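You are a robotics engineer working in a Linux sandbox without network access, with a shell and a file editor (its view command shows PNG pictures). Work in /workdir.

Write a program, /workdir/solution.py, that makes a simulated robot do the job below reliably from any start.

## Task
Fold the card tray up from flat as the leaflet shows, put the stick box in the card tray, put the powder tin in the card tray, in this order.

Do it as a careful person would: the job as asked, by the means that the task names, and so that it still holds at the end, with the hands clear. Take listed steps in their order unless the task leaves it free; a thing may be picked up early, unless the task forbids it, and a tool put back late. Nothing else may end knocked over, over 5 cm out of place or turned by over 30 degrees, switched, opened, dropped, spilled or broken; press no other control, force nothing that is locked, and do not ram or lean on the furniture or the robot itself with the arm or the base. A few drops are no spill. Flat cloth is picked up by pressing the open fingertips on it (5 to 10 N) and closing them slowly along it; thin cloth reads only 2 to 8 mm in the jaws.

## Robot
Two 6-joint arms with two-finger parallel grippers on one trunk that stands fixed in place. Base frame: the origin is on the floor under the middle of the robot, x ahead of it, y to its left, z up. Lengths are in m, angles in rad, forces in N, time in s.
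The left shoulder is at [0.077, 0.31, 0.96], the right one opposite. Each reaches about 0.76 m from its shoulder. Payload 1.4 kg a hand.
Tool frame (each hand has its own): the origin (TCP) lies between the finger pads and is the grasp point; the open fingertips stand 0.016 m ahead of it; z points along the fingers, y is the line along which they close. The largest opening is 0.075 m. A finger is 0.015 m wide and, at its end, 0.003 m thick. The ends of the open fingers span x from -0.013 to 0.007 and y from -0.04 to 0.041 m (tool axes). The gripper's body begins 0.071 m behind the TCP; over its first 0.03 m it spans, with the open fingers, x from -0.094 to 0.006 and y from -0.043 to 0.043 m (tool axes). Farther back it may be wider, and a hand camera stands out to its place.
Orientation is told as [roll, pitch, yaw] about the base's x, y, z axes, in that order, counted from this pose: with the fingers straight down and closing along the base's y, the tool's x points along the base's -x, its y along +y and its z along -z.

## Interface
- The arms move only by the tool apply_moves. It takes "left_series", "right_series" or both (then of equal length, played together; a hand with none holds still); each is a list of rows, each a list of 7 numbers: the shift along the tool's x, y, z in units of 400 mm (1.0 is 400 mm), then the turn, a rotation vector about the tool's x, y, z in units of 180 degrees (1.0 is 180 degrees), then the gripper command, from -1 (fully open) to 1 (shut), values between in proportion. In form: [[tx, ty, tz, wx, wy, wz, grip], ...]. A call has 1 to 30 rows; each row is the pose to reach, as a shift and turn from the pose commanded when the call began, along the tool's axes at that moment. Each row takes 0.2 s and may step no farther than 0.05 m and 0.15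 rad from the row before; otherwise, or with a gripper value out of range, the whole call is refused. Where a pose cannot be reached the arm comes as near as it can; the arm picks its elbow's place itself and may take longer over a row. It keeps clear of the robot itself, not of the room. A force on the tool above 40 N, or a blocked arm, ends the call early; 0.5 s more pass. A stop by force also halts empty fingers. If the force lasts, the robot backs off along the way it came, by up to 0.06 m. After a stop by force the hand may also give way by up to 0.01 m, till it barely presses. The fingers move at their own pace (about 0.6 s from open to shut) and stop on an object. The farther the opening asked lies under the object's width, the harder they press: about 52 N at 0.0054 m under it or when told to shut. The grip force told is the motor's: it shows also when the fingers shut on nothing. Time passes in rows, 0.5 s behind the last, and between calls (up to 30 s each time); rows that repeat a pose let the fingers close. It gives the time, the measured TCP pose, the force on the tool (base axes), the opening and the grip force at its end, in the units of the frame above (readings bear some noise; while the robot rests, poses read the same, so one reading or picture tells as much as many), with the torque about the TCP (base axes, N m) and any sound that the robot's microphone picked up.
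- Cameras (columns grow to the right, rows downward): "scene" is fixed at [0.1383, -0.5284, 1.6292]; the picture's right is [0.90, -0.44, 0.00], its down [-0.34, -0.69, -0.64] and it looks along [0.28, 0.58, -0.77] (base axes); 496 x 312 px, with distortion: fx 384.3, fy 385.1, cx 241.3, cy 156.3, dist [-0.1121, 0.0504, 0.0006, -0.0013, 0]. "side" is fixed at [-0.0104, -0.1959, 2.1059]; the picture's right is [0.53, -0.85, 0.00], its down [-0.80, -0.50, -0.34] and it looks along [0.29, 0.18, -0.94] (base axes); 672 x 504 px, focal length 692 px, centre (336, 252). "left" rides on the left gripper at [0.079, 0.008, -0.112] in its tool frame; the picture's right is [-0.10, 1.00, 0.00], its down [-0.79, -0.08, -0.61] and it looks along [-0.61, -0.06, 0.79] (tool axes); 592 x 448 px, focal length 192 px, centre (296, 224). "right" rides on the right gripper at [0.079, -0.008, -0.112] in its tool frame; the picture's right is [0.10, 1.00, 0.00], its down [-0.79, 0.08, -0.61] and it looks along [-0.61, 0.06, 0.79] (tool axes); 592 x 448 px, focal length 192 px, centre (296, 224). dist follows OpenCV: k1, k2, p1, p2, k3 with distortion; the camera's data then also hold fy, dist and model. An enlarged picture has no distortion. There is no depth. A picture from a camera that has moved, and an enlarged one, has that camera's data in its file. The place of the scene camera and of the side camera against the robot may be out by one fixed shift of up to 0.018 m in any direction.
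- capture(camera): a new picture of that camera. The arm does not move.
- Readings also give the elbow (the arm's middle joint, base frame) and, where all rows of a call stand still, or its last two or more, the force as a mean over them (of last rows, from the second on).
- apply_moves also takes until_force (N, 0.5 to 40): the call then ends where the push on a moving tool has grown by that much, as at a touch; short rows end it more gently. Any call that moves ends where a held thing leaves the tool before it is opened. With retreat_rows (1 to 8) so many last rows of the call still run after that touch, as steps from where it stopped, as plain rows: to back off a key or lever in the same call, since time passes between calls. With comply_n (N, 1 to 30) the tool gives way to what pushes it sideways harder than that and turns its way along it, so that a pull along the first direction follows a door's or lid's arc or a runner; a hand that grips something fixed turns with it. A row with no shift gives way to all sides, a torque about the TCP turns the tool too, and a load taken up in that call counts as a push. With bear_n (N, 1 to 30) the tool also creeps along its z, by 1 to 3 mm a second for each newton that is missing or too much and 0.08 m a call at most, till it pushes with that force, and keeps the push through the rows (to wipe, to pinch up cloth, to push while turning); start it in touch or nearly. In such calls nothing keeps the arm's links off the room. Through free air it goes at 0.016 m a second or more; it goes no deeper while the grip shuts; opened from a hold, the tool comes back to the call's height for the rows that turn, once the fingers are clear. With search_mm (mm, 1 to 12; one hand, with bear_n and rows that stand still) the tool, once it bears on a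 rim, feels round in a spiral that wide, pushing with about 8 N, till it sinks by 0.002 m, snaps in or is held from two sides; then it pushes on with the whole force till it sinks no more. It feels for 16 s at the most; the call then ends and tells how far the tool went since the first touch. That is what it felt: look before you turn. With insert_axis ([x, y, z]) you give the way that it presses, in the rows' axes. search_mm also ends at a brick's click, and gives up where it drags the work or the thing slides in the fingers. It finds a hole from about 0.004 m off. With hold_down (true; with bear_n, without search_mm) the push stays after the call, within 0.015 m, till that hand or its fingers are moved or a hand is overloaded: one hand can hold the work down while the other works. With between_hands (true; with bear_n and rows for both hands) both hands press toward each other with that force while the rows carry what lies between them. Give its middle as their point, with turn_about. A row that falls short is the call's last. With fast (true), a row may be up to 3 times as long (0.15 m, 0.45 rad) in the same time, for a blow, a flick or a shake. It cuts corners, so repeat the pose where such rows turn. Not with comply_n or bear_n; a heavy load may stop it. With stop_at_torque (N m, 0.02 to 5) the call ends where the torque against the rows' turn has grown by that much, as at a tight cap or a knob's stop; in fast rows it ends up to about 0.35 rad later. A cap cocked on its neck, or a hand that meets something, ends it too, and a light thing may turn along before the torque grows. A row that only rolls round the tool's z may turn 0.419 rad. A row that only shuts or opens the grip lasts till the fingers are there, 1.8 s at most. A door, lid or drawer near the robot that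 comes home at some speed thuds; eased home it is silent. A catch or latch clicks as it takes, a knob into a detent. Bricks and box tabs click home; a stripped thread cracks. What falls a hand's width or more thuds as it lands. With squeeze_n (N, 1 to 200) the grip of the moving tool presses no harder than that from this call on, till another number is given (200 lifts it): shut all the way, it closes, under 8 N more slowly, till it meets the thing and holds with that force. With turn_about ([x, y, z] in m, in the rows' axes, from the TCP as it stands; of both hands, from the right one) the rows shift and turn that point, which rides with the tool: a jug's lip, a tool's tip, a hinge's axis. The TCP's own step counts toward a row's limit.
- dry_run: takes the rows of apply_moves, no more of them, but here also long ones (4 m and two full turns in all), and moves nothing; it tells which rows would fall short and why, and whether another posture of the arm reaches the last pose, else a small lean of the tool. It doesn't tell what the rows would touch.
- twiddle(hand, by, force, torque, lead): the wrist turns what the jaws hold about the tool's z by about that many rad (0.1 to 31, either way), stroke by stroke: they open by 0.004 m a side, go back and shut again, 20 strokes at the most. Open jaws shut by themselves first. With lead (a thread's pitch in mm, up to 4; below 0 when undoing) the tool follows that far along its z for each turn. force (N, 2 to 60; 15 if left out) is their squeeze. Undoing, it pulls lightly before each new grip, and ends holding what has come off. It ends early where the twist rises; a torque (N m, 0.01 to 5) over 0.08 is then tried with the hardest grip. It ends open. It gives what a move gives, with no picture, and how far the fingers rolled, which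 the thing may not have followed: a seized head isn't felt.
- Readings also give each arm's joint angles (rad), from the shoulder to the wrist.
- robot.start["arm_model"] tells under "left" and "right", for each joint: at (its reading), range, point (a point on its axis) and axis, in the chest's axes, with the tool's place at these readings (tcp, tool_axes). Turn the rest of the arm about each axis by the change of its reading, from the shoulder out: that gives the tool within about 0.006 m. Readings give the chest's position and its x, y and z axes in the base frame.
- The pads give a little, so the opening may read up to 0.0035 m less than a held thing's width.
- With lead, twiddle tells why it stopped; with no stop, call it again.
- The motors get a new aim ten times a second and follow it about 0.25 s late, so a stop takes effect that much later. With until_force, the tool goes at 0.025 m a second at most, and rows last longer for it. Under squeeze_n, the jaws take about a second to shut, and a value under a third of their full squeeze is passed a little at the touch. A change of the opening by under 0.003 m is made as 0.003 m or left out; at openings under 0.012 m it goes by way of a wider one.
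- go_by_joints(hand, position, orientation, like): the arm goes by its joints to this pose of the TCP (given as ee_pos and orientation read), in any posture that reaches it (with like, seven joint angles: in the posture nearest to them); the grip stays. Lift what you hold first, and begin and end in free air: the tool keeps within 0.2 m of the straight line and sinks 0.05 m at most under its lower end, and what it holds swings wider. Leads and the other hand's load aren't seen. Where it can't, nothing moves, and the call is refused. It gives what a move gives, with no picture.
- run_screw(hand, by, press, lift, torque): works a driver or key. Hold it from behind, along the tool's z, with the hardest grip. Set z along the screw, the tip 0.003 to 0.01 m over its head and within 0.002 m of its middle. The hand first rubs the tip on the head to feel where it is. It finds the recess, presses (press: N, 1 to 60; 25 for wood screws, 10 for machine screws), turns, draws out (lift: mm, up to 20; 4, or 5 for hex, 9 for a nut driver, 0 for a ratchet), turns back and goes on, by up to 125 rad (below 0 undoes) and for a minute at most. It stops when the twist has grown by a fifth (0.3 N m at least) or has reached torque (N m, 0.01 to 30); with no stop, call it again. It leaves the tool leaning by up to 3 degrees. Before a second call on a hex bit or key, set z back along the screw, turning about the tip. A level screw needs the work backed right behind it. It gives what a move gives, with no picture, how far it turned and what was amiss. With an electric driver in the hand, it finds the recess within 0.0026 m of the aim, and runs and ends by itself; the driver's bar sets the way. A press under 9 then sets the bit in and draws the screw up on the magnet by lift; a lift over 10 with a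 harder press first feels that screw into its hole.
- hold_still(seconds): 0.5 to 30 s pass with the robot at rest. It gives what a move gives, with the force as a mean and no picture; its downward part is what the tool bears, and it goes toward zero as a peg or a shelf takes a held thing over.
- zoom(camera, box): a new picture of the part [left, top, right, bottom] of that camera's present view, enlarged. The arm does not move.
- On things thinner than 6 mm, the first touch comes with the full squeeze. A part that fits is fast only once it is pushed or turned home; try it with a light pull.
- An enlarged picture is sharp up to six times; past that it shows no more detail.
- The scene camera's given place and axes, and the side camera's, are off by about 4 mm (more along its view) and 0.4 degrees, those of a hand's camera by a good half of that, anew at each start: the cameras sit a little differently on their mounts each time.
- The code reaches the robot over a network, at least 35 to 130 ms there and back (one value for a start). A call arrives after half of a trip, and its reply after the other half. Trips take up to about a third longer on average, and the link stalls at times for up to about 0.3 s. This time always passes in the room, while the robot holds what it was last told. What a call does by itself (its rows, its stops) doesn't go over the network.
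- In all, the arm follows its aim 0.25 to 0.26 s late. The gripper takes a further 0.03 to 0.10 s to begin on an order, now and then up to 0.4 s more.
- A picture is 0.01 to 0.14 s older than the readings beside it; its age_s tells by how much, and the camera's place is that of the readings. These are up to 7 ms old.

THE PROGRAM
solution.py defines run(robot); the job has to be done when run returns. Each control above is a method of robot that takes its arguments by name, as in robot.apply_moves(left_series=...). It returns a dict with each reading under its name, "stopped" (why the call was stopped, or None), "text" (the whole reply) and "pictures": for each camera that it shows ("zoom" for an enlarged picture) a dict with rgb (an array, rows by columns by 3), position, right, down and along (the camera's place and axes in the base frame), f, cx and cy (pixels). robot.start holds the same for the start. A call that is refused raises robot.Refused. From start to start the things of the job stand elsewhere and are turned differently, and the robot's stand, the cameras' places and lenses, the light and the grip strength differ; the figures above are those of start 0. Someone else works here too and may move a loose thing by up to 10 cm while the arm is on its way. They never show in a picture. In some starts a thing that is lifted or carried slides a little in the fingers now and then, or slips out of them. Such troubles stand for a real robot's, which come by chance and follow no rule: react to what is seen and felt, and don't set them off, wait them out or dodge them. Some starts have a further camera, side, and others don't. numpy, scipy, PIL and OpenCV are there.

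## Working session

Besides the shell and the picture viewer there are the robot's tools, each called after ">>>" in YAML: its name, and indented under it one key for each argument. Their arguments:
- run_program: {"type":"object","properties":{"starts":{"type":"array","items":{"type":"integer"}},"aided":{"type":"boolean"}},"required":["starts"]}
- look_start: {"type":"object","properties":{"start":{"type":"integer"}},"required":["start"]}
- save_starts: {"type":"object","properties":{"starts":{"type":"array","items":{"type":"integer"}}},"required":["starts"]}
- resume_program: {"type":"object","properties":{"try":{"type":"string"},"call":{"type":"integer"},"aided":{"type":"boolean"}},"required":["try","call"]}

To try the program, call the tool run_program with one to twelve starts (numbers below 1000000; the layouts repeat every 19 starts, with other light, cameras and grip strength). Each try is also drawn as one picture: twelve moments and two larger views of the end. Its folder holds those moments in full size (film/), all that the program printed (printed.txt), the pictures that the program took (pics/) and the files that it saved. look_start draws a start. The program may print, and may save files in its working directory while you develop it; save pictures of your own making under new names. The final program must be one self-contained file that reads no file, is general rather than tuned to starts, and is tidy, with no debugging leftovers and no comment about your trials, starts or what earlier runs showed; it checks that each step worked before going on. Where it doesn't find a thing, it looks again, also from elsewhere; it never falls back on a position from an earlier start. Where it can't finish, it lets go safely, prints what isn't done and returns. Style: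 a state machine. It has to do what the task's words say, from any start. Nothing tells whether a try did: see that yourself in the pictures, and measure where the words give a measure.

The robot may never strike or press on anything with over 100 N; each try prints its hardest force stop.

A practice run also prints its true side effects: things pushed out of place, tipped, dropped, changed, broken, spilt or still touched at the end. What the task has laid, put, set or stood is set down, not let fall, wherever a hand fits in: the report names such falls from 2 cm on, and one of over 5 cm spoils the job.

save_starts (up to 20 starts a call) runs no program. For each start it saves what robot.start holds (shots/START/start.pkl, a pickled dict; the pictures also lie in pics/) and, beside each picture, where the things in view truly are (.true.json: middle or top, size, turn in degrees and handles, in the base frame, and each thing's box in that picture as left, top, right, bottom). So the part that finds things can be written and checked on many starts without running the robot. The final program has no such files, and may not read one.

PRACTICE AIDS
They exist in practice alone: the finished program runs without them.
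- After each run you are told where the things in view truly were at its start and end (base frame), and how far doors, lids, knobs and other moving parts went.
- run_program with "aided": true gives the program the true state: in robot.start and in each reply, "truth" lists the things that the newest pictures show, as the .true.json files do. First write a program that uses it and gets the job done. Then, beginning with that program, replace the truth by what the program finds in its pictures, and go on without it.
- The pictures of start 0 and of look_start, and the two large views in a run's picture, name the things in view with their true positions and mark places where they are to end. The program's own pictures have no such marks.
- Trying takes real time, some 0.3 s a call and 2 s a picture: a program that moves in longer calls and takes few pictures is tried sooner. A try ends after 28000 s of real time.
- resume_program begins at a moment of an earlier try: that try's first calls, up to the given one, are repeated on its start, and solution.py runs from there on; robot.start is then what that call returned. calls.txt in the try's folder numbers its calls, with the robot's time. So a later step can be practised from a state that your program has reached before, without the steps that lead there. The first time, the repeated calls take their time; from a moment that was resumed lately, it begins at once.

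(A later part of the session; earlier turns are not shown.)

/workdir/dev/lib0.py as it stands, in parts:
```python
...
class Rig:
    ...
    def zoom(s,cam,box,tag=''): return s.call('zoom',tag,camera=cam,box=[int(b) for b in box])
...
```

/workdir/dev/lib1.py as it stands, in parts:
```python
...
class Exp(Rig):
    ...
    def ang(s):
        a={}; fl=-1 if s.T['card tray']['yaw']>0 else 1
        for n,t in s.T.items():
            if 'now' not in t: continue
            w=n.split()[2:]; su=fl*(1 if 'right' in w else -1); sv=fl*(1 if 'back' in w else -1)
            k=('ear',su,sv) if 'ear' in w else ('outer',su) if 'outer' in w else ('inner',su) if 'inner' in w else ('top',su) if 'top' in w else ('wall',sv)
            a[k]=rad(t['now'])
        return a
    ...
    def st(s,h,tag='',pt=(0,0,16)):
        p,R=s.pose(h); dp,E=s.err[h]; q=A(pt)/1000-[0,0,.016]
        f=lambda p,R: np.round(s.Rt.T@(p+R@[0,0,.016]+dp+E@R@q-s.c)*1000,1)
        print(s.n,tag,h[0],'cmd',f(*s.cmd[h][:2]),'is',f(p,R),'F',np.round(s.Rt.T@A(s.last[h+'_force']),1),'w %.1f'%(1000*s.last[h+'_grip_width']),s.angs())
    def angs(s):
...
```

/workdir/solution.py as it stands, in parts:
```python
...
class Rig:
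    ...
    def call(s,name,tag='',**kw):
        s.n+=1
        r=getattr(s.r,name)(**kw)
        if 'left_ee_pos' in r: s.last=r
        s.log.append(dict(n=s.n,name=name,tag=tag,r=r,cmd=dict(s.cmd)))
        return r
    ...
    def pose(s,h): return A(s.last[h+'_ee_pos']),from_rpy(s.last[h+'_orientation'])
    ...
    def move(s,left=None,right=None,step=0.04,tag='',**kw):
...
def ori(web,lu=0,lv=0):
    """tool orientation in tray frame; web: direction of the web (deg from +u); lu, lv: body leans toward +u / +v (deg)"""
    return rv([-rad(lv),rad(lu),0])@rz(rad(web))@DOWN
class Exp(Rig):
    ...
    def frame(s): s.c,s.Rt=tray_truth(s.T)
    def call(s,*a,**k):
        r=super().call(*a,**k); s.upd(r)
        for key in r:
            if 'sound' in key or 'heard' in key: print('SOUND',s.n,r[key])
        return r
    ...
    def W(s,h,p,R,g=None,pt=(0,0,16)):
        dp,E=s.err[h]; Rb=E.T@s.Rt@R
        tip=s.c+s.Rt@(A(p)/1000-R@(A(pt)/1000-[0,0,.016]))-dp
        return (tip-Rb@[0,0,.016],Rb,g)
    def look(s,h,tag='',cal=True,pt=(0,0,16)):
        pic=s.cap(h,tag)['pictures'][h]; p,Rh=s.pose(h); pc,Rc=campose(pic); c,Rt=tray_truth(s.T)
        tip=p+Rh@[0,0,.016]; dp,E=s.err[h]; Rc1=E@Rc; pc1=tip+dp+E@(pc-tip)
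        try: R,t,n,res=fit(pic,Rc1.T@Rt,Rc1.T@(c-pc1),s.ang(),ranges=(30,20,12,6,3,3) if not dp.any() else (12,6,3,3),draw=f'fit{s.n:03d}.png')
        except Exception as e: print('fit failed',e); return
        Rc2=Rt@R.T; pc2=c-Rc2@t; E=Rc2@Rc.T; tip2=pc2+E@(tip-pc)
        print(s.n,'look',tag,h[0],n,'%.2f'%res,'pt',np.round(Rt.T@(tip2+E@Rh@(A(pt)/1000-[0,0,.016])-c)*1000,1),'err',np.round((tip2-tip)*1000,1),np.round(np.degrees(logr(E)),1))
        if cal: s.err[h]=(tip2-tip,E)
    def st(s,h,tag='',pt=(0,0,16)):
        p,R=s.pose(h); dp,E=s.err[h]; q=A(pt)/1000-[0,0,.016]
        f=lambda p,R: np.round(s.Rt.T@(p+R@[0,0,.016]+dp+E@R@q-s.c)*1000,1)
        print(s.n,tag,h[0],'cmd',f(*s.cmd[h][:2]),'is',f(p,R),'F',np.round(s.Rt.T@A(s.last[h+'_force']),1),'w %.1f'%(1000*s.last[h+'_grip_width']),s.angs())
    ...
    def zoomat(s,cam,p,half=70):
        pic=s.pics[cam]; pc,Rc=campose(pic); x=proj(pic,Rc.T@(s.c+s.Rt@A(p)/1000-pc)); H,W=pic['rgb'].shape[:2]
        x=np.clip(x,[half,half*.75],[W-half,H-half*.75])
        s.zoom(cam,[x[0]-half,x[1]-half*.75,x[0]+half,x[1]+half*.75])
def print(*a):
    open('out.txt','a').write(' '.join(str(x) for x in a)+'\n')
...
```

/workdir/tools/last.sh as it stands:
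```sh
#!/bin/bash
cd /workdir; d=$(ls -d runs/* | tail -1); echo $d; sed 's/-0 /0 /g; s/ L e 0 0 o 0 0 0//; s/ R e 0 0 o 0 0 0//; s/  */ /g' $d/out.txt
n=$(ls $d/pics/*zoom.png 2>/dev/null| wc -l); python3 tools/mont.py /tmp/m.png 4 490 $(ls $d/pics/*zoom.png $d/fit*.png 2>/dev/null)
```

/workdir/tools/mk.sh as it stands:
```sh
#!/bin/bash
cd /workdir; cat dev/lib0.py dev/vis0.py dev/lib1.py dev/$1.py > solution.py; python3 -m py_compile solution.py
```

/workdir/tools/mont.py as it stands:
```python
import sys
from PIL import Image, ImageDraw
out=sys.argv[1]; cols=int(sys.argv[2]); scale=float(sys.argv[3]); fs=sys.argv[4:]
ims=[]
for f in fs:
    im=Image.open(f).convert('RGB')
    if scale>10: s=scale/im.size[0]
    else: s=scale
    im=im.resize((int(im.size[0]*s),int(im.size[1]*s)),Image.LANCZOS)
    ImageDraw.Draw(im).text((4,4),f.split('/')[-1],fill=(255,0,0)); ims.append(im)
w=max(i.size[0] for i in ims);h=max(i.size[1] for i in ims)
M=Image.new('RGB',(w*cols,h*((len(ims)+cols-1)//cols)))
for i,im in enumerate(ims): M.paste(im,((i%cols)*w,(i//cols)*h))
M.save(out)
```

View /tmp/m.png

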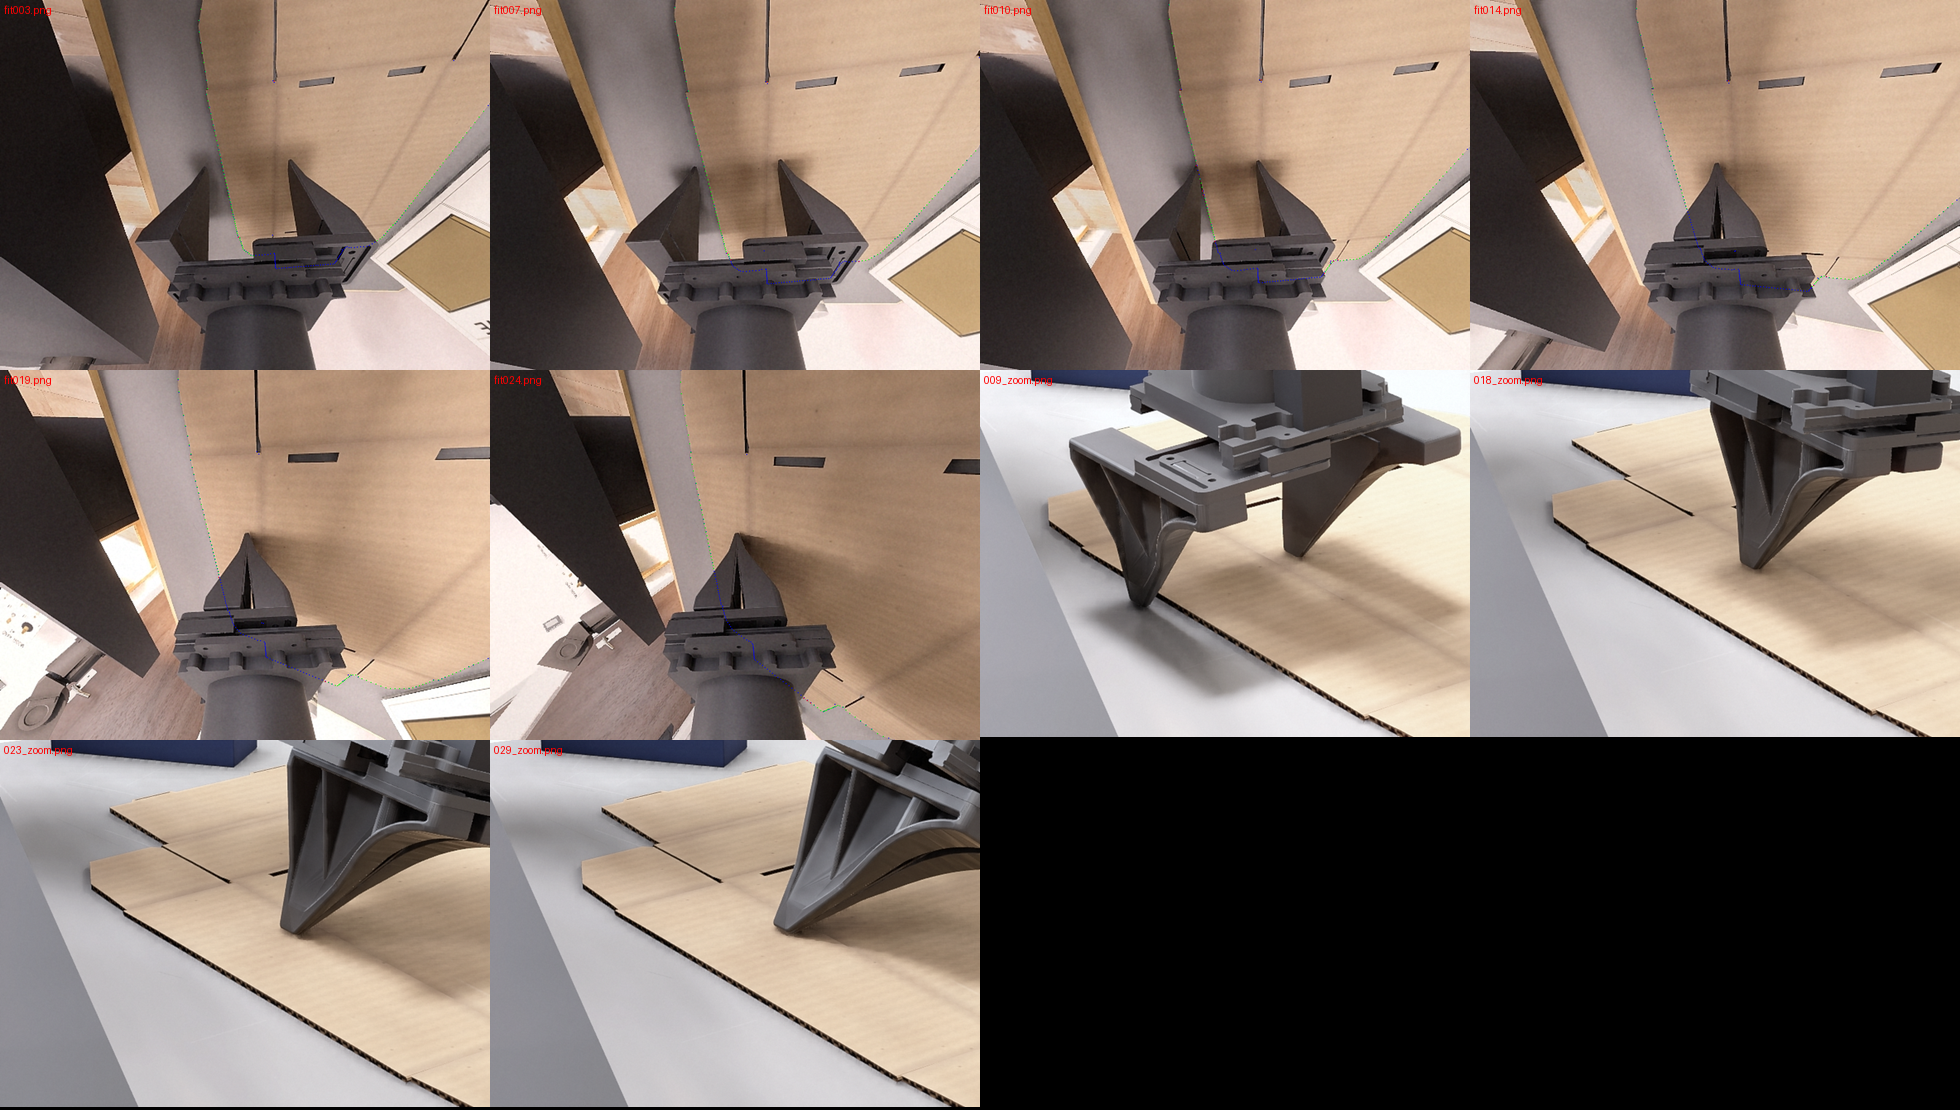

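```bash
cd /workdir
cat > dev/e3.py <<'E'
STATE=None; START=16
def G(w): return 1-2*w/75
def lean(g,h):
    p,R=g.pose(h); z=-(g.Rt.T@g.err[h][1]@R)[:,2]; return np.degrees(np.arctan2(z[:2],z[2]))
def exp(g):
    L,R='left','right'
    OL=ori(0,0,0); u=-40
    g.move(left=[g.W(L,(-130,-60,150),OL,-1)])
    g.move(left=[g.W(L,(u,-88,25),OL,-1)],step=.02)
    g.look(L); g.st(L)
    pt=(0,37.5,16)
    for z in (10,-3,-10):
        g.move(left=[g.W(L,(u,-51,z),OL,-1,pt)]); g.st(L,lean(g,L),pt)
    g.look(L,'outer',True,(0,-37.5,16)); a=0
    for i in range(5):
        e=lean(g,L)[1]+1.9
        if e<0.3: break
        a-=e; g.move(left=[g.W(L,(u,-51,-10),ori(0,0,a),-1,pt)]); g.st(L,lean(g,L),pt)
    g.look(L,'outer',False,(0,-37.5,16)); g.zoomat('side',(u,-100,20))
    r=g.move(left=[(None,None,G(61))]*5,squeeze_n=4); g.st(L); print(r['left_grip_force'])
    w=g.last['left_grip_width']*1000
    g.look(L,'outer',False,(0,-w/2,16)); g.frame()
    for a in (0,3,6,10,15,20,25,30,35):
        w=g.last['left_grip_width']*1000; pt=(0,w/2,16)
        r=g.move(left=[g.W(L,(u,-55,-10),ori(0,0,a),G(61),pt)]*2,step=.002); g.st(L,a,pt);  print(r['left_grip_force'])
        if a in (6,20,35): g.look(L,'',False,pt); g.zoomat('side',(u,-100,20))
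    g.move(left=[(None,None,-1)]*3); g.st(L)
    g.call('hold_still',seconds=10); g.st(L)
E
tools/mk.sh e3
```

```text
(no output)
```

>>> run_program:
  starts: [16]
  aided: true

```text
start 16: the program ran to its end; ended at 41 s after 30 calls; force stops 0; side effects: card tray is still touched; picture: runs/006_start16/film.png
truly, at the start (base frame, m): card tray middle [0.376, 0.059, 0.743], turned -70.0 degrees; stick box middle [0.294, 0.352, 0.753], turned 146.0 degrees; card tray inside top [0.379, 0.06, 0.745], turned -70.0 degrees; powder tin middle [0.504, -0.207, 0.764], turned -92.0 degrees; card tray left outer wall middle [0.329, 0.189, 0.743], turned to 0.0 degrees (shut 90.0, open 0.0); card tray left wall top middle [0.319, 0.219, 0.743], turned to 0.0 degrees (shut 90.0, open 0.0); card tray left inner wall middle [0.308, 0.249, 0.743], turned to 0.0 degrees (shut 90.0, open 0.0); card tray left back ear middle [0.419, 0.217, 0.743], turned to 0.0 degrees (shut 90.0, open 0.0); card tray left front ear middle [0.242, 0.154, 0.743], turned to 0.0 degrees (shut 90.0, open 0.0); card tray back wall middle [0.466, 0.091, 0.743], turned to 0.0 degrees (shut 90.0, open 0.0); card tray front wall middle [0.285, 0.027, 0.743], turned to 0.0 degrees (shut 90.0, open 0.0); leaflet middle [0.62, 0.127, 0.874], turned -80.0 degrees; card tray right outer wall middle [0.422, -0.071, 0.743], turned to 0.0 degrees (shut 90.0, open 0.0); card tray right back ear middle [0.51, -0.036, 0.743], turned to 0.0 degrees (shut 90.0, open 0.0); card tray right front ear middle [0.332, -0.1, 0.743], turned to 0.0 degrees (shut 90.0, open 0.0); card tray right wall top middle [0.433, -0.101, 0.743], turned to 0.0 degrees (shut 90.0, open 0.0)
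truly, at the end (base frame, m): card tray middle [0.375, 0.059, 0.743], turned -70.0 degrees; stick box middle [0.294, 0.352, 0.753], turned 146.0 degrees; card tray inside top [0.379, 0.06, 0.745], turned -70.0 degrees; powder tin middle [0.504, -0.207, 0.764], turned -92.0 degrees; card tray front wall middle [0.285, 0.026, 0.744], turned to 0.6 degrees (shut 90.0, open 0.0); card tray left front ear middle [0.241, 0.154, 0.744], turned to 0.0 degrees (shut 90.0, open 0.0); card tray left outer wall middle [0.329, 0.188, 0.743], turned to 0.0 degrees (shut 90.0, open 0.0); card tray left wall top middle [0.318, 0.219, 0.743], turned to -0.0 degrees (shut 90.0, open 0.0); card tray back wall middle [0.465, 0.091, 0.743], turned to -0.0 degrees (shut 90.0, open 0.0); card tray right front ear middle [0.332, -0.1, 0.744], turned to 0.0 degrees (shut 90.0, open 0.0); card tray left inner wall middle [0.307, 0.249, 0.743], turned to -0.0 degrees (shut 90.0, open 0.0); card tray right outer wall middle [0.422, -0.071, 0.743], turned to 0.0 degrees (shut 90.0, open 0.0); card tray left back ear middle [0.419, 0.217, 0.743], turned to 0.0 degrees (shut 90.0, open 0.0); card tray right wall top middle [0.433, -0.101, 0.743], turned to -0.0 degrees (shut 90.0, open 0.0); card tray right back ear middle [0.51, -0.036, 0.743], turned to 0.0 degrees (shut 90.0, open 0.0); card tray right inner wall middle [0.443, -0.131, 0.743], turned to -0.0 degrees (shut 90.0, open 0.0)
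truly, parts that move: card tray left outer wall turns from 90 (shut) to 0 (open) degrees: 0 at the start, 0 to 0 on the way, 0 at the end; card tray left wall top turns from 90 (shut) to 0 (open) degrees: 0 at the start, 0 to 0 on the way, -0 at the end; card tray left inner wall turns from 90 (shut) to 0 (open) degrees: 0 at the start, 0 to 0 on the way, -0 at the end; card tray left back ear turns from 90 (shut) to 0 (open) degrees: 0 at the start, 0 to 0 on the way, 0 at the end; card tray left front ear turns from 90 (shut) to 0 (open) degrees: 0 at the start, 0 to 0 on the way, 0 at the end; card tray back wall turns from 90 (shut) to 0 (open) degrees: 0 at the start, 0 to 0 on the way, -0 at the end; card tray front wall turns from 90 (shut) to 0 (open) degrees: 0 at the start, 0 to 3.5 on the way, 0.6 at the end; card tray right outer wall turns from 90 (shut) to 0 (open) degrees: 0 at the start, 0 to 0 on the way, 0 at the end
```

```bash
cd /workdir; tools/last.sh
```

```text
runs/006_start16
3 look l 110 0.10 pt [-43.6 -91.2 27.7] err [-1.8 -2.2 0.2] [-1. -0.9 0.1]
3 l cmd [-38.5 -90.4 25.2] is [-43.6 -91.2 27.7] F [-6.5 -1.4 1.4] w 74.9 | W 0 0 | [0 0 0] 0.0 t0
4 [0.3843 0.0068] l cmd [-40. -51. 10.] is [-43.7 -53.1 12.4] F [-5.7 -2.5 1.1] w 74.9 | W 0 0 | [0 0 0] 0.0 t0
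5 [-0.0169 -0.2222] l cmd [-40. -51. -3.] is [-40.4 -52. 4. ] F [-3. -0.5 5.2] w 74.9 | W 0 0 | [0 0 0] 0.0 t0
6 [-0.0169 -0.2222] l cmd [-40. -51. -10.] is [-40.4 -51.8 3.8] F [-3.3 -2.6 7.8] w 74.9 | W 0 0 | [0 0 0] 0.0 t0
7 look outer l 93 0.06 pt [ -39.7 -127.8 3.5] err [-2.4 -3.3 0.2] [-1. -0.9 -0.1]
8 [ 0.1198 -1.2444] l cmd [-40. -51. -10.] is [-39.4 -52.8 4. ] F [-1.5 -1.6 7.6] w 74.9 | W 0 0 | [0 0 0] 0.0 t0
9 [ 0.2365 -1.7572] l cmd [-40. -51. -10.] is [-39.4 -52.9 4. ] F [-0.6 -0.6 7. ] w 74.9 | W 0 0 | [0 0 0] 0.0 t0
10 look outer l 90 0.10 pt [ -39.3 -127.7 1.5] err [-2.2 -3.2 -0.1] [-1. -0.9 0. ]
12 l cmd [-40. -88.5 -11.5] is [-39.1 -90. 2.8] F [ 1.8 -1.3 9.9] w 72.5 | W 0 0 | [0 0 0] 0.0 t0
3.5
13 look outer l 91 0.08 pt [ -39.1 -126.7 1.4] err [-2.8 -3.4 -0. ] [-1. -0.9 -0. ]
14 0 l cmd [-40. -55. -10.] is [-39.5 -53.6 3.7] F [-4.1 -2. 6.6] w 72.5 | W 0 0 | [0 0 0] 0.0 t0
3.6
15 3 l cmd [-40. -55. -10.] is [-39.5 -53.5 3.8] F [-2.9 -3.7 7.5] w 72.3 | W 4 0 | [0 0 0] 0.0 t0
2.8
16 6 l cmd [-40. -55. -10.] is [-38.9 -50.7 3.6] F [-2.5 -3. 7.7] w 59.3 | W 1 0 | [ 0 -2 0] 0.0 t0
0.0
17 look l 92 0.09 pt [-39.2 -48.9 3.7] err [-2.8 -3.3 0.1] [-0.8 -1.3 -0.2]
19 10 l cmd [-40. -55. -10.] is [-39. -57.6 4.6] F [-2.4 -2.5 9.4] w 61.9 | W 1 0 | [ 1 -1 0] 0.0 t0
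0.1
20 15 l cmd [-40. -55. -10.] is [-39.1 -56.6 4.9] F [-3.5 -2.5 8. ] w 61.9 | W 1 0 | [ 1 -1 0] 0.0 t0
0.0
21 20 l cmd [-40. -55. -10.] is [-39.1 -56.8 5.2] F [-4.1 -4.1 8. ] w 61.9 | W 1 0 | [ 1 -1 0] 0.0 t0
0.1
22 look l 108 0.11 pt [-39.4 -55.4 4.4] err [-2.3 -3.6 -0.9] [-0.8 -1.6 -0.1]
24 25 l cmd [-40. -55. -10.] is [-39.2 -57.1 6.2] F [-2.1 -3.3 7.8] w 61.9 | W 1 0 | [ 1 -1 0] 0.0 t0
0.0
25 30 l cmd [-40. -55. -10.] is [-39.4 -57.4 6.8] F [-3. -1.5 7.6] w 61.9 | W 1 0 | [ 1 -1 0] 0.0 t0
0.1
26 35 l cmd [-40. -55. -10.] is [-38.7 -57.1 7.6] F [2.6 1.8 6.3] w 61.9 | W 1 0 | [ 1 -1 0] 0.0 t0
0.0
27 look l 107 0.10 pt [-39. -54.5 6.1] err [-1.3 -3.1 -1.7] [-1. -1.8 -0.1]
29 l cmd [-40. -80.4 7.8] is [-39.9 -86.4 31.1] F [0.9 1.5 1.6] w 74.9 | W 1 0 | [ 0 -1 0] 0.0 t0
30 l cmd [-40. -80.4 7.8] is [-39.9 -86.4 31.1] F [1.3 0.7 1.9] w 74.9 | W 1 0 | [ 0 -1 0] 0.0 t0
```

```bash
cd /workdir; cat >> dev/lib1.py <<'E'
def G(w): return 1-2*w/75
def lean(g,h):
    p,R=g.pose(h); z=-(g.Rt.T@g.err[h][1]@R)[:,2]; return np.round(np.degrees(np.arctan2(z[:2],z[2])),1)
L,R='left','right'
E
sed -i "s/'w %.1f'%(1000\*s.last\[h+'_grip_width'\])/'w %.1f %.0fN'%(1000*s.last[h+'_grip_width'],s.last[h+'_grip_force'])/" dev/lib1.py
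cat > dev/e3.py <<'E'
STATE=('006_start16',11); START=16
def exp(g):
    u=-40; pt=(0,37.5,16)
    g.move(left=[g.W(L,(u,-52,-25),ori(0,0,-3.5),-1,pt)]); g.st(L,lean(g,L),pt)
    g.look(L,'outer',False,(0,-37.5,16))
    r=g.move(left=[(None,None,G(61))]*5,squeeze_n=9); g.st(L)
    for a in (-1,1,3,6,10,15,20,25,30,35):
        w=g.last['left_grip_width']*1000; pt=(0,w/2,16)
        r=g.move(left=[g.W(L,(u,-53,-25),ori(0,0,a),G(61),pt)]*2,step=.002); g.st(L,lean(g,L),pt)
        if a in (3,10,35): g.look(L,'',False,(0,-w/2,16)); g.zoomat('side',(u,-110,10),40)
    g.move(left=[(None,None,-1)]*3); g.st(L)
    g.call('hold_still',seconds=10); g.st(L)
E
tools/mk.sh e3
```

```text
(no output)
```

>>> resume_program:
  try: "006_start16"
  call: 11
  aided: true

```text
start 16: the program ran to its end; ended at 36 s after 21 calls; force stops 0; side effects: card tray is still touched; picture: runs/007_start16/film.png
truly, at the start (base frame, m): card tray middle [0.376, 0.059, 0.743], turned -70.0 degrees; stick box middle [0.294, 0.352, 0.753], turned 146.0 degrees; card tray inside top [0.379, 0.06, 0.745], turned -70.0 degrees; powder tin middle [0.504, -0.207, 0.764], turned -92.0 degrees; card tray left outer wall middle [0.329, 0.189, 0.743], turned to 0.0 degrees (shut 90.0, open 0.0); card tray left wall top middle [0.319, 0.219, 0.743], turned to 0.0 degrees (shut 90.0, open 0.0); card tray left inner wall middle [0.308, 0.249, 0.743], turned to 0.0 degrees (shut 90.0, open 0.0); card tray left back ear middle [0.419, 0.217, 0.743], turned to 0.0 degrees (shut 90.0, open 0.0); card tray left front ear middle [0.242, 0.154, 0.743], turned to 0.0 degrees (shut 90.0, open 0.0); card tray back wall middle [0.466, 0.091, 0.743], turned to 0.0 degrees (shut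 90.0, open 0.0); card tray front wall middle [0.285, 0.027, 0.743], turned to 0.0 degrees (shut 90.0, open 0.0); leaflet middle [0.62, 0.127, 0.874], turned -80.0 degrees; card tray right outer wall middle [0.422, -0.071, 0.743], turned to 0.0 degrees (shut 90.0, open 0.0); card tray right back ear middle [0.51, -0.036, 0.743], turned to 0.0 degrees (shut 90.0, open 0.0); card tray right front ear middle [0.332, -0.1, 0.743], turned to 0.0 degrees (shut 90.0, open 0.0); card tray right wall top middle [0.433, -0.101, 0.743], turned to 0.0 degrees (shut 90.0, open 0.0)
truly, at the end (base frame, m): card tray middle [0.376, 0.059, 0.743], turned -70.0 degrees; stick box middle [0.294, 0.352, 0.753], turned 146.0 degrees; card tray inside top [0.38, 0.06, 0.745], turned -70.0 degrees; powder tin middle [0.504, -0.207, 0.764], turned -92.0 degrees; card tray front wall middle [0.286, 0.027, 0.743], turned to 0.0 degrees (shut 90.0, open 0.0); card tray left front ear middle [0.242, 0.155, 0.743], turned to 0.0 degrees (shut 90.0, open 0.0); card tray left outer wall middle [0.33, 0.189, 0.743], turned to 0.0 degrees (shut 90.0, open 0.0); card tray left wall top middle [0.319, 0.219, 0.743], turned to -0.0 degrees (shut 90.0, open 0.0); card tray right front ear middle [0.332, -0.099, 0.743], turned to 0.0 degrees (shut 90.0, open 0.0); card tray back wall middle [0.466, 0.091, 0.743], turned to -0.0 degrees (shut 90.0, open 0.0); card tray left inner wall middle [0.309, 0.249, 0.743], turned to -0.0 degrees (shut 90.0, open 0.0); card tray right outer wall middle [0.422, -0.07, 0.743], turned to 0.0 degrees (shut 90.0, open 0.0); card tray left back ear middle [0.42, 0.218, 0.743], turned to 0.0 degrees (shut 90.0, open 0.0); card tray right wall top middle [0.433, -0.101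, 0.743], turned to -0.0 degrees (shut 90.0, open 0.0); card tray right back ear middle [0.51, -0.036, 0.743], turned to 0.0 degrees (shut 90.0, open 0.0); card tray right inner wall middle [0.444, -0.131, 0.743], turned to -0.0 degrees (shut 90.0, open 0.0)
truly, parts that move: card tray left outer wall turns from 90 (shut) to 0 (open) degrees: 0 at the start, 0 to 0 on the way, 0 at the end; card tray left wall top turns from 90 (shut) to 0 (open) degrees: 0 at the start, 0 to 0 on the way, -0 at the end; card tray left inner wall turns from 90 (shut) to 0 (open) degrees: 0 at the start, 0 to 0 on the way, -0 at the end; card tray left back ear turns from 90 (shut) to 0 (open) degrees: 0 at the start, 0 to 0 on the way, 0 at the end; card tray left front ear turns from 90 (shut) to 0 (open) degrees: 0 at the start, 0 to 0 on the way, 0 at the end; card tray back wall turns from 90 (shut) to 0 (open) degrees: 0 at the start, 0 to 0 on the way, -0 at the end; card tray front wall turns from 90 (shut) to 0 (open) degrees: 0 at the start, 0 to 8.9 on the way, 0 at the end; card tray right outer wall turns from 90 (shut) to 0 (open) degrees: 0 at the start, 0 to 0 on the way, 0 at the end
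```

```bash
cd /workdir; tools/last.sh
```

```text
runs/007_start16
12 [ 0.3 -2.2] l cmd [-40. -52. -25.] is [-39. -53.5 3.6] F [ 0.9 1.9 17.8] w 74.9 0N | W 0 0 | [0 0 0] 0.0 t0
13 look outer l 92 0.07 pt [ -38.5 -127.7 0.9] err [-1.6 -3.6 0.3] [-1. -0.9 0.1]
14 l cmd [-40. -89.4 -27.3] is [-39.4 -93.9 1.9] F [-1.8 -2.6 17.7] w 62.4 4N | W 0 0 | [0 0 0] -0.2 t0
15 [ 1.2 -1. ] l cmd [-40. -53. -25.] is [-39.4 -62.5 3.1] F [-2.5 -6.6 18.5] w 62.4 3N | W 2 0 | [0 0 0] -0.2 t0
16 [1. 1.2] l cmd [-40. -53. -25.] is [-39.5 -62.7 3.4] F [-1.9 -6.5 17.9] w 62.4 3N | W 4 0 | [0 0 0] -0.2 t0
17 [0.8 3. ] l cmd [-40. -53. -25.] is [-39.3 -62.6 3.5] F [-2.5 -6.9 17.2] w 62.4 2N | W 6 0 | [0 0 0] -0.2 t0
18 look l 102 0.11 pt [ -39. -126.8 6.3] err [-3.9 -4. -0.1] [-0.9 -1.3 -0.3]
20 [0.7 6.4] l cmd [-40. -53. -25.] is [-39.4 -62.8 3.6] F [-2.4 -6.3 17.2] w 62.4 3N | W 9 0 | [0 0 0] -0.2 t0
21 [ 0.5 10.6] l cmd [-40. -53. -25.] is [-39.2 -62.3 3.7] F [-2.2 -5.3 16.5] w 61.4 0N | W 0 0 | [0 0 0] -0.2 t0
22 look l 106 0.11 pt [ -37.8 -124.7 15.1] err [-3.1 -3.8 0.2] [-1. -1.3 -0.2]
24 [ 0.2 16.4] l cmd [-40. -53. -25.] is [-39.2 -62.8 4.4] F [-2.1 -4.2 14.7] w 61.1 0N | W 0 0 | [0 0 0] -0.2 t0
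25 [-0.1 21.5] l cmd [-40. -53. -25.] is [-39. -63.2 5. ] F [-2. -3.9 14.6] w 61.4 0N | W 0 0 | [0 0 0] -0.2 t0
26 [-0. 27.2] l cmd [-40. -53. -25.] is [-38.8 -63.1 5.4] F [-1.5 -4.5 13. ] w 61.4 0N | W 0 0 | [0 0 0] -0.2 t0
27 [-0.4 32.1] l cmd [-40. -53. -25.] is [-38.8 -63. 5.8] F [-2.4 -2.9 12.2] w 61.1 0N | W 0 0 | [0 0 0] -0.2 t0
28 [-0.6 37.2] l cmd [-40. -53. -25.] is [-38.6 -63.2 6.6] F [-1.4 -2.6 12. ] w 61.1 0N | W 0 0 | [0 0 0] -0.2 t0
29 look l 104 0.08 pt [ -36.6 -112.4 42.4] err [-2.8 -2.9 -0.6] [-1. -1.5 0.1]
31 l cmd [-40. -78. -7.5] is [-38.3 -93.5 32.5] F [0.3 0.1 2.6] w 74.6 0N | W 0 0 | [0 0 0] -0.2 t0
32 l cmd [-40. -78. -7.5] is [-38.3 -93.5 32.5] F [0.6 0.3 2.7] w 74.6 0N | W 0 0 | [0 0 0] -0.2 t0
```

```bash
cd /workdir; cat > dev/e3.py <<'E'
STATE=('006_start16',11); START=16
def exp(g):
    u=-40; pt=(0,37.5,16)
    g.move(left=[g.W(L,(u,-52,-25),ori(0,0,-2.2),-1,pt)]); g.st(L,lean(g,L),pt)
    r=g.move(left=[(None,None,G(58))]*4,squeeze_n=8); g.st(L,lean(g,L))
    g.zoom('left',[200,170,290,240]); g.zoomat('side',(u,-120,5),25)
    for a in (15,30):
        w=g.last['left_grip_width']*1000; pt=(0,w/2,16)
        r=g.move(left=[g.W(L,(u,-53,-25),ori(0,0,b),G(58),pt) for b in (a-10,a-5,a)]); g.st(L,lean(g,L),pt)
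        g.zoom('left',[200,170,290,240]); g.zoomat('side',(u,-110,15),40)
    g.move(left=[(None,None,-1)]*3); g.st(L)
    g.call('hold_still',seconds=10); g.st(L)
E
tools/mk.sh e3
```

```text
(no output)
```

>>> resume_program:
  try: "006_start16"
  call: 11
  aided: true

```text
start 16: the program ran to its end; ended at 32 s after 12 calls; force stops 0; side effects: card tray is still touched; picture: runs/008_start16/film.png
truly, at the start (base frame, m): card tray middle [0.376, 0.059, 0.743], turned -70.0 degrees; stick box middle [0.294, 0.352, 0.753], turned 146.0 degrees; card tray inside top [0.379, 0.06, 0.745], turned -70.0 degrees; powder tin middle [0.504, -0.207, 0.764], turned -92.0 degrees; card tray left outer wall middle [0.329, 0.189, 0.743], turned to 0.0 degrees (shut 90.0, open 0.0); card tray left wall top middle [0.319, 0.219, 0.743], turned to 0.0 degrees (shut 90.0, open 0.0); card tray left inner wall middle [0.308, 0.249, 0.743], turned to 0.0 degrees (shut 90.0, open 0.0); card tray left back ear middle [0.419, 0.217, 0.743], turned to 0.0 degrees (shut 90.0, open 0.0); card tray left front ear middle [0.242, 0.154, 0.743], turned to 0.0 degrees (shut 90.0, open 0.0); card tray back wall middle [0.466, 0.091, 0.743], turned to 0.0 degrees (shut 90.0, open 0.0); card tray front wall middle [0.285, 0.027, 0.743], turned to 0.0 degrees (shut 90.0, open 0.0); leaflet middle [0.62, 0.127, 0.874], turned -80.0 degrees; card tray right outer wall middle [0.422, -0.071, 0.743], turned to 0.0 degrees (shut 90.0, open 0.0); card tray right back ear middle [0.51, -0.036, 0.743], turned to 0.0 degrees (shut 90.0, open 0.0); card tray right front ear middle [0.332, -0.1, 0.743], turned to 0.0 degrees (shut 90.0, open 0.0); card tray right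 wall top middle [0.433, -0.101, 0.743], turned to 0.0 degrees (shut 90.0, open 0.0)
truly, at the end (base frame, m): card tray middle [0.375, 0.058, 0.743], turned -70.0 degrees; stick box middle [0.294, 0.352, 0.753], turned 146.0 degrees; card tray inside top [0.378, 0.06, 0.745], turned -70.0 degrees; powder tin middle [0.504, -0.207, 0.764], turned -92.0 degrees; card tray front wall middle [0.285, 0.026, 0.743], turned to 0.0 degrees (shut 90.0, open 0.0); card tray left front ear middle [0.241, 0.153, 0.743], turned to 0.0 degrees (shut 90.0, open 0.0); card tray left outer wall middle [0.328, 0.188, 0.743], turned to 0.0 degrees (shut 90.0, open 0.0); card tray left wall top middle [0.318, 0.218, 0.743], turned to -0.0 degrees (shut 90.0, open 0.0); card tray back wall middle [0.465, 0.09, 0.743], turned to -0.0 degrees (shut 90.0, open 0.0); card tray right front ear middle [0.331, -0.1, 0.743], turned to 0.0 degrees (shut 90.0, open 0.0); card tray left inner wall middle [0.307, 0.248, 0.743], turned to -0.0 degrees (shut 90.0, open 0.0); card tray right outer wall middle [0.421, -0.071, 0.743], turned to 0.0 degrees (shut 90.0, open 0.0); card tray left back ear middle [0.418, 0.217, 0.743], turned to 0.0 degrees (shut 90.0, open 0.0); card tray right wall top middle [0.432, -0.102, 0.743], turned to -0.0 degrees (shut 90.0, open 0.0); card tray right back ear middle [0.509, -0.037, 0.743], turned to 0.0 degrees (shut 90.0, open 0.0); card tray right inner wall middle [0.443, -0.132, 0.743], turned to -0.0 degrees (shut 90.0, open 0.0)
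truly, parts that move: card tray left outer wall turns from 90 (shut) to 0 (open) degrees: 0 at the start, 0 to 0 on the way, 0 at the end; card tray left wall top turns from 90 (shut) to 0 (open) degrees: 0 at the start, 0 to 0 on the way, -0 at the end; card tray left inner wall turns from 90 (shut) to 0 (open) degrees: 0 at the start, 0 to 0 on the way, -0 at the end; card tray left back ear turns from 90 (shut) to 0 (open) degrees: 0 at the start, 0 to 0 on the way, 0 at the end; card tray left front ear turns from 90 (shut) to 0 (open) degrees: 0 at the start, 0 to 0 on the way, 0 at the end; card tray back wall turns from 90 (shut) to 0 (open) degrees: 0 at the start, 0 to 0 on the way, -0 at the end; card tray front wall turns from 90 (shut) to 0 (open) degrees: 0 at the start, 0 to 0 on the way, 0 at the end; card tray right outer wall turns from 90 (shut) to 0 (open) degrees: 0 at the start, 0 to 0 on the way, 0 at the end
```

```bash
cd /workdir; tools/last.sh
```

```text
runs/008_start16
12 [ 0.3 -2. ] l cmd [-40. -52. -25.] is [-39.3 -53.3 3.4] F [-4.9 -1.9 17.1] w 74.9 0N | W 0 0 | [0 0 0] 0.0 t0
13 [ 0.4 -1.9] l cmd [-40. -89.5 -26.4] is [-39.4 -90. 2. ] F [-2.5 -1.9 15.9] w 72.8 6N | W 0 0 | [0 0 0] 0.0 t0
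16 [ 0.5 13.7] l cmd [-40. -53. -25.] is [-38.8 -49.7 2.6] F [-1.4 -1.6 15.5] w 59.3 0N | W 0 0 | [ 1 -1 0] 0.0 t0
19 [-0.6 30.6] l cmd [-40. -53. -25.] is [-38.5 -56.1 5.8] F [-2.3 -3.7 12.5] w 59.0 0N | W 0 0 | [ 1 -1 0] 0.0 t0
22 l cmd [-40. -78.7 -10.2] is [-39.6 -88.2 28. ] F [2.2 1.3 2.3] w 74.9 0N | W 0 0 | [ 1 -1 0] 0.0 t0
23 l cmd [-40. -78.7 -10.2] is [-39.6 -88.2 28. ] F [2. 1.4 3.2] w 74.9 0N | W 0 0 | [ 1 -1 0] 0.0 t0
```

View /tmp/m.png

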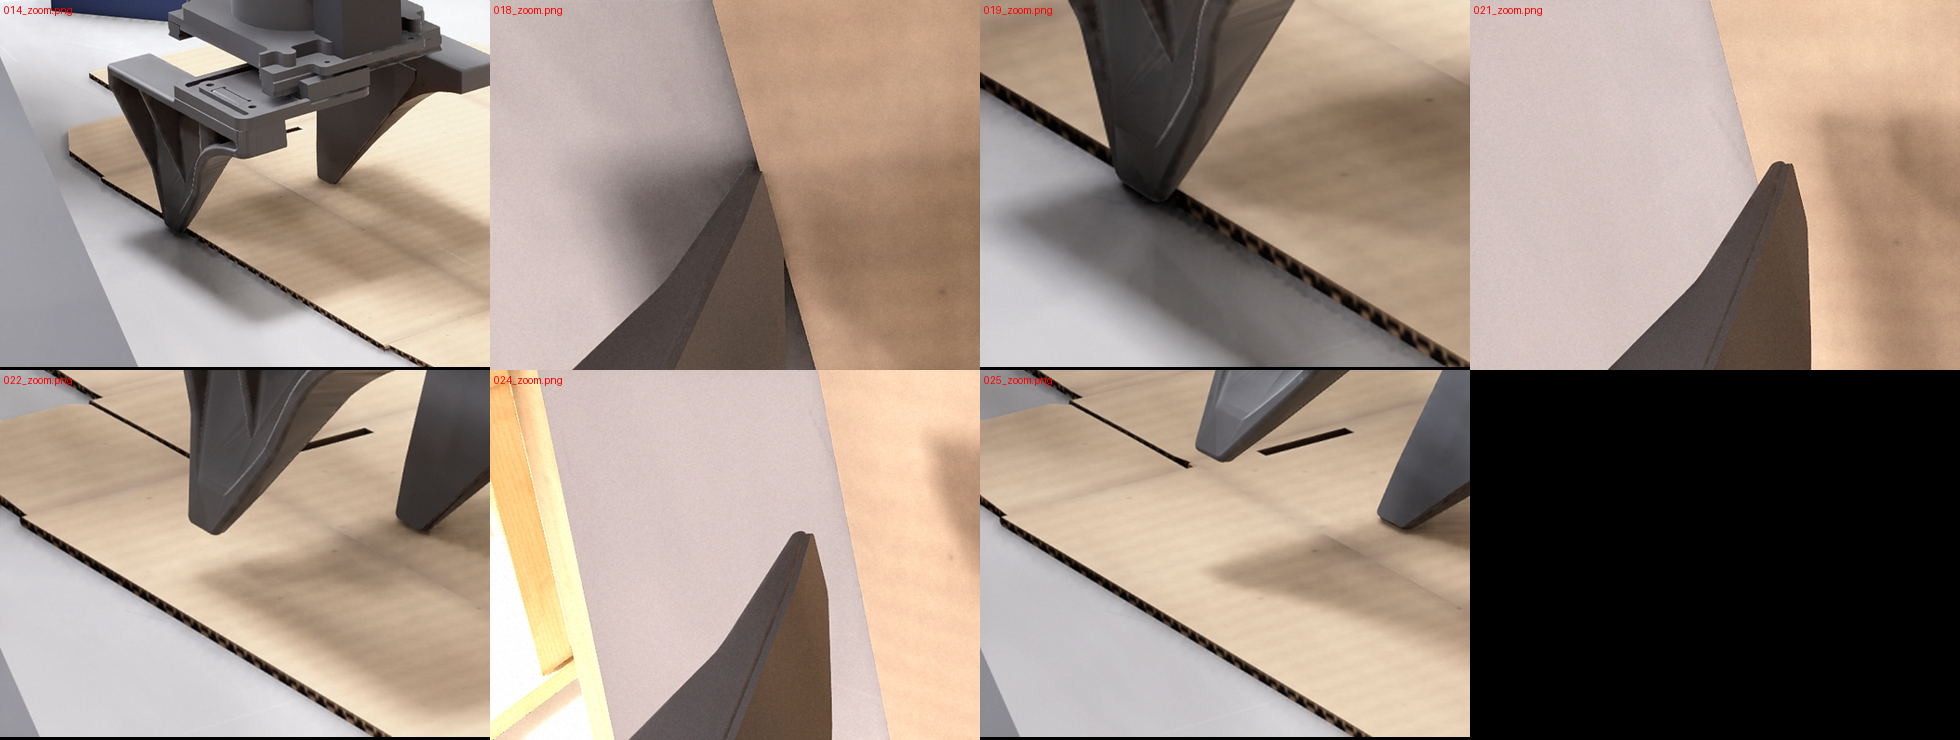

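```bash
cd /workdir; cat > dev/e3.py <<'E'
STATE=('006_start16',11); START=16
def exp(g):
    u=-40
    for sq,a0,lu in ((8,-2.8,0),(14,-2.8,0),(8,-2.8,12),(8,-2.8,-12)):
        print('---',sq,a0,lu)
        pt=(0,37.5,16); g.frame()
        g.move(left=[g.W(L,(u,-52,15),ori(0,lu,0),-1,pt)])
        g.move(left=[g.W(L,(u,-51,-10),ori(0,lu,0),-1,pt),g.W(L,(u,-51,-30),ori(0,lu,-2),-1,pt)],step=.005); g.st(L,lean(g,L),pt)
        g.move(left=[(None,None,G(58))]*3,squeeze_n=2)
        w=g.last['left_grip_width']*1000; pt=(0,w/2,16); g.st(L,lean(g,L),pt)
        g.move(left=[g.W(L,(u,-52,-30),ori(0,lu,-4),G(58),pt)]); g.st(L,lean(g,L),pt)
        for a in (-1,2,5,8,12,16,20,25,30):
            w=g.last['left_grip_width']*1000; pt=(0,w/2,16)
            r=g.move(left=[g.W(L,(u,-53,-30),ori(0,lu,a),G(58),pt)],squeeze_n=sq if a>0 else 4); g.st(L,lean(g,L),pt)
            if g.last['left_grip_width']<.060: break
        g.zoomat('side',(u,-110,15),40)
        g.move(left=[(None,None,-1)]*3); g.st(L)
        if g.ang()[('wall',-1)]>.1: break
E
tools/mk.sh e3
```

```text
(no output)
```

>>> resume_program:
  try: "006_start16"
  call: 11
  aided: true

```text
start 16: the program ran to its end; ended at 44 s after 28 calls; force stops 1, the hardest at 40 N; side effects: none; picture: runs/009_start16/film.png
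truly, at the start (base frame, m): card tray middle [0.376, 0.059, 0.743], turned -70.0 degrees; stick box middle [0.294, 0.352, 0.753], turned 146.0 degrees; card tray inside top [0.379, 0.06, 0.745], turned -70.0 degrees; powder tin middle [0.504, -0.207, 0.764], turned -92.0 degrees; card tray left outer wall middle [0.329, 0.189, 0.743], turned to 0.0 degrees (shut 90.0, open 0.0); card tray left wall top middle [0.319, 0.219, 0.743], turned to 0.0 degrees (shut 90.0, open 0.0); card tray left inner wall middle [0.308, 0.249, 0.743], turned to 0.0 degrees (shut 90.0, open 0.0); card tray left back ear middle [0.419, 0.217, 0.743], turned to 0.0 degrees (shut 90.0, open 0.0); card tray left front ear middle [0.242, 0.154, 0.743], turned to 0.0 degrees (shut 90.0, open 0.0); card tray back wall middle [0.466, 0.091, 0.743], turned to 0.0 degrees (shut 90.0, open 0.0); card tray front wall middle [0.285, 0.027, 0.743], turned to 0.0 degrees (shut 90.0, open 0.0); leaflet middle [0.62, 0.127, 0.874], turned -80.0 degrees; card tray right outer wall middle [0.422, -0.071, 0.743], turned to 0.0 degrees (shut 90.0, open 0.0); card tray right back ear middle [0.51, -0.036, 0.743], turned to 0.0 degrees (shut 90.0, open 0.0); card tray right front ear middle [0.332, -0.1, 0.743], turned to 0.0 degrees (shut 90.0, open 0.0); card tray right wall top middle [0.433, -0.101, 0.743], turned to 0.0 degrees (shut 90.0, open 0.0)
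truly, at the end (base frame, m): card tray middle [0.389, 0.063, 0.743], turned -72.0 degrees; stick box middle [0.294, 0.352, 0.753], turned 146.0 degrees; card tray inside top [0.393, 0.065, 0.745], turned -72.0 degrees; powder tin middle [0.504, -0.207, 0.764], turned -92.0 degrees; card tray front wall middle [0.298, 0.034, 0.743], turned to -0.0 degrees (shut 90.0, open 0.0); card tray left front ear middle [0.258, 0.163, 0.743], turned to 0.1 degrees (shut 90.0, open 0.0); card tray left outer wall middle [0.347, 0.194, 0.743], turned to 0.0 degrees (shut 90.0, open 0.0); card tray left wall top middle [0.337, 0.225, 0.743], turned to 0.0 degrees (shut 90.0, open 0.0); card tray right front ear middle [0.34, -0.094, 0.743], turned to 0.1 degrees (shut 90.0, open 0.0); card tray left inner wall middle [0.327, 0.256, 0.743], turned to 0.0 degrees (shut 90.0, open 0.0); card tray back wall middle [0.48, 0.093, 0.743], turned to 0.0 degrees (shut 90.0, open 0.0); card tray right outer wall middle [0.431, -0.068, 0.743], turned to 0.0 degrees (shut 90.0, open 0.0); card tray left back ear middle [0.438, 0.22, 0.743], turned to 0.1 degrees (shut 90.0, open 0.0); card tray right wall top middle [0.44, -0.098, 0.743], turned to 0.0 degrees (shut 90.0, open 0.0); card tray right back ear middle [0.52, -0.036, 0.743], turned to 0.0 degrees (shut 90.0, open 0.0); card tray right inner wall middle [0.45, -0.129, 0.743], turned to 0.0 degrees (shut 90.0, open 0.0)
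truly, parts that move: card tray left outer wall turns from 90 (shut) to 0 (open) degrees: 0 at the start, 0 to 0.1 on the way, 0 at the end; card tray left wall top turns from 90 (shut) to 0 (open) degrees: 0 at the start, 0 to 0 on the way, 0 at the end; card tray left inner wall turns from 90 (shut) to 0 (open) degrees: 0 at the start, 0 to 0 on the way, 0 at the end; card tray left back ear turns from 90 (shut) to 0 (open) degrees: 0 at the start, 0 to 0.1 on the way, 0.1 at the end; card tray left front ear turns from 90 (shut) to 0 (open) degrees: 0 at the start, 0 to 0.1 on the way, 0.1 at the end; card tray back wall turns from 90 (shut) to 0 (open) degrees: 0 at the start, 0 to 0 on the way, 0 at the end; card tray front wall turns from 90 (shut) to 0 (open) degrees: 0 at the start, 0 to 0 on the way, -0 at the end; card tray right outer wall turns from 90 (shut) to 0 (open) degrees: 0 at the start, 0 to 0 on the way, 0 at the end
```

```bash
cd /workdir; tools/last.sh
```

```text
runs/009_start16
--- 8 -2.8 0
STOP 13 stopped in row 11 (left hand): the force on the tool passed its limit at 40 N (the readings are from after the stop); the commanded pose is now the measured one
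13 [ 0.8 -0.7] l cmd [-40. -51. -30.] is [-41.9 -52.5 5.2] F [ 0.5 0.5 -0.5] w 74.9 0N | W 0 0 | [0 0 0] -0.2 t0
14 [ 0. -0.8] l cmd [-40. -60. -30.3] is [-39. -60.7 4.5] F [ 0.1 -0. 0.7] w 56.9 0N | W 0 0 | [1 8 0] -1.1 t0
15 [ 0.1 -2.2] l cmd [-40. -52. -30.] is [-38.5 -55.9 5.3] F [1. 0.1 1. ] w 56.9 0N | W 0 0 | [ 1 12 0] -1.7 t0
16 [-0.2 -0.3] l cmd [-40. -53. -30.] is [-38.5 -54. 6.3] F [-4.1 -2.7 1.4] w 56.9 0N | W 0 0 | [ 0 13 0] -1.9 t0
18 l cmd [-40. -81.4 -30.5] is [-38. -82.1 6.2] F [-0.5 -1.6 1.6] w 74.9 0N | W 0 0 | [ 0 13 0] -1.9 t0
--- 14 -2.8 0
20 [-0.8 -0.2] l cmd [-40. -51. -30.] is [-35.6 -51. 8.2] F [-0. 0.9 1.8] w 74.9 0N | W 0 0 | [0 0 0] 0.0 t0
21 [-0.8 -0.3] l cmd [-40. -60. -30.3] is [-36.5 -60.8 7. ] F [0.5 0.7 1.6] w 56.9 0N | W 0 0 | [0 0 0] 0.0 t0
22 [-0.9 -2.3] l cmd [-40. -52. -30.] is [-35.5 -53.1 7.7] F [ 0.8 -0.6 2.1] w 56.9 0N | W 0 0 | [0 0 0] 0.0 t0
23 [-0.3 -0.4] l cmd [-40. -53. -30.] is [-39.2 -54.6 5.4] F [-4. -2. 0.5] w 56.9 0N | W 0 0 | [0 0 0] 0.0 t0
25 l cmd [-40. -81.4 -30.5] is [-39.1 -82.8 5.1] F [-3.1 -1.2 0.9] w 74.9 0N | W 0 0 | [0 0 0] 0.0 t0
--- 8 -2.8 12
27 [11.4 -0.5] l cmd [-40. -51. -30.] is [-36.1 -51.3 8.2] F [-1.6 -0.4 2.3] w 74.9 0N | W 0 0 | [0 0 0] 0.0 t0
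28 [11.4 -0.3] l cmd [-40. -60. -30.3] is [-36.3 -61.1 8. ] F [-0. 0.9 1.4] w 56.9 0N | W 0 0 | [0 1 0] 0.0 t0
29 [11.5 -1.4] l cmd [-40. -52. -30.] is [-37.5 -57.1 8.9] F [-0.2 -1.5 2.1] w 57.2 0N | W 0 0 | [0 2 0] -0.1 t0
30 [11.9 -0.1] l cmd [-40. -53. -30.] is [-38.1 -57.5 7.7] F [-1.1 -1.9 2.2] w 57.2 1N | W 0 0 | [0 2 0] -0.1 t0
32 l cmd [-40.1 -81.6 -30.5] is [-38.6 -85.1 7.8] F [-2. -2.2 1.9] w 74.9 0N | W 0 0 | [0 0 0] -0.1 t0
--- 8 -2.8 -12
34 [-12.9 -0.6] l cmd [-40. -51. -30.] is [-35.5 -50.3 7.2] F [0.5 0.8 1.7] w 74.9 0N | W 0 0 | [0 0 0] 0.0 t0
35 [-12.8 -0.8] l cmd [-40. -60. -30.3] is [-36.6 -59.2 5.4] F [-0.5 -0.2 0.2] w 56.9 0N | W 0 0 | [0 0 0] 0.0 t0
36 [-12.4 -1.8] l cmd [-40. -52. -30.] is [-37. -56.4 6.2] F [-0.5 0.1 2.6] w 57.2 0N | W 0 0 | [0 1 0] 0.0 t0
37 [-12.2 -0.3] l cmd [-40. -53. -30.] is [-39.6 -55.7 4.6] F [-3.7 -3.3 1.6] w 56.9 0N | W 0 0 | [0 1 0] 0.0 t0
39 l cmd [-39.9 -81.6 -30.5] is [-38.9 -82.5 5.2] F [-1.9 -1.3 1.1] w 74.9 0N | W 0 0 | [0 1 0] 0.0 t0
```

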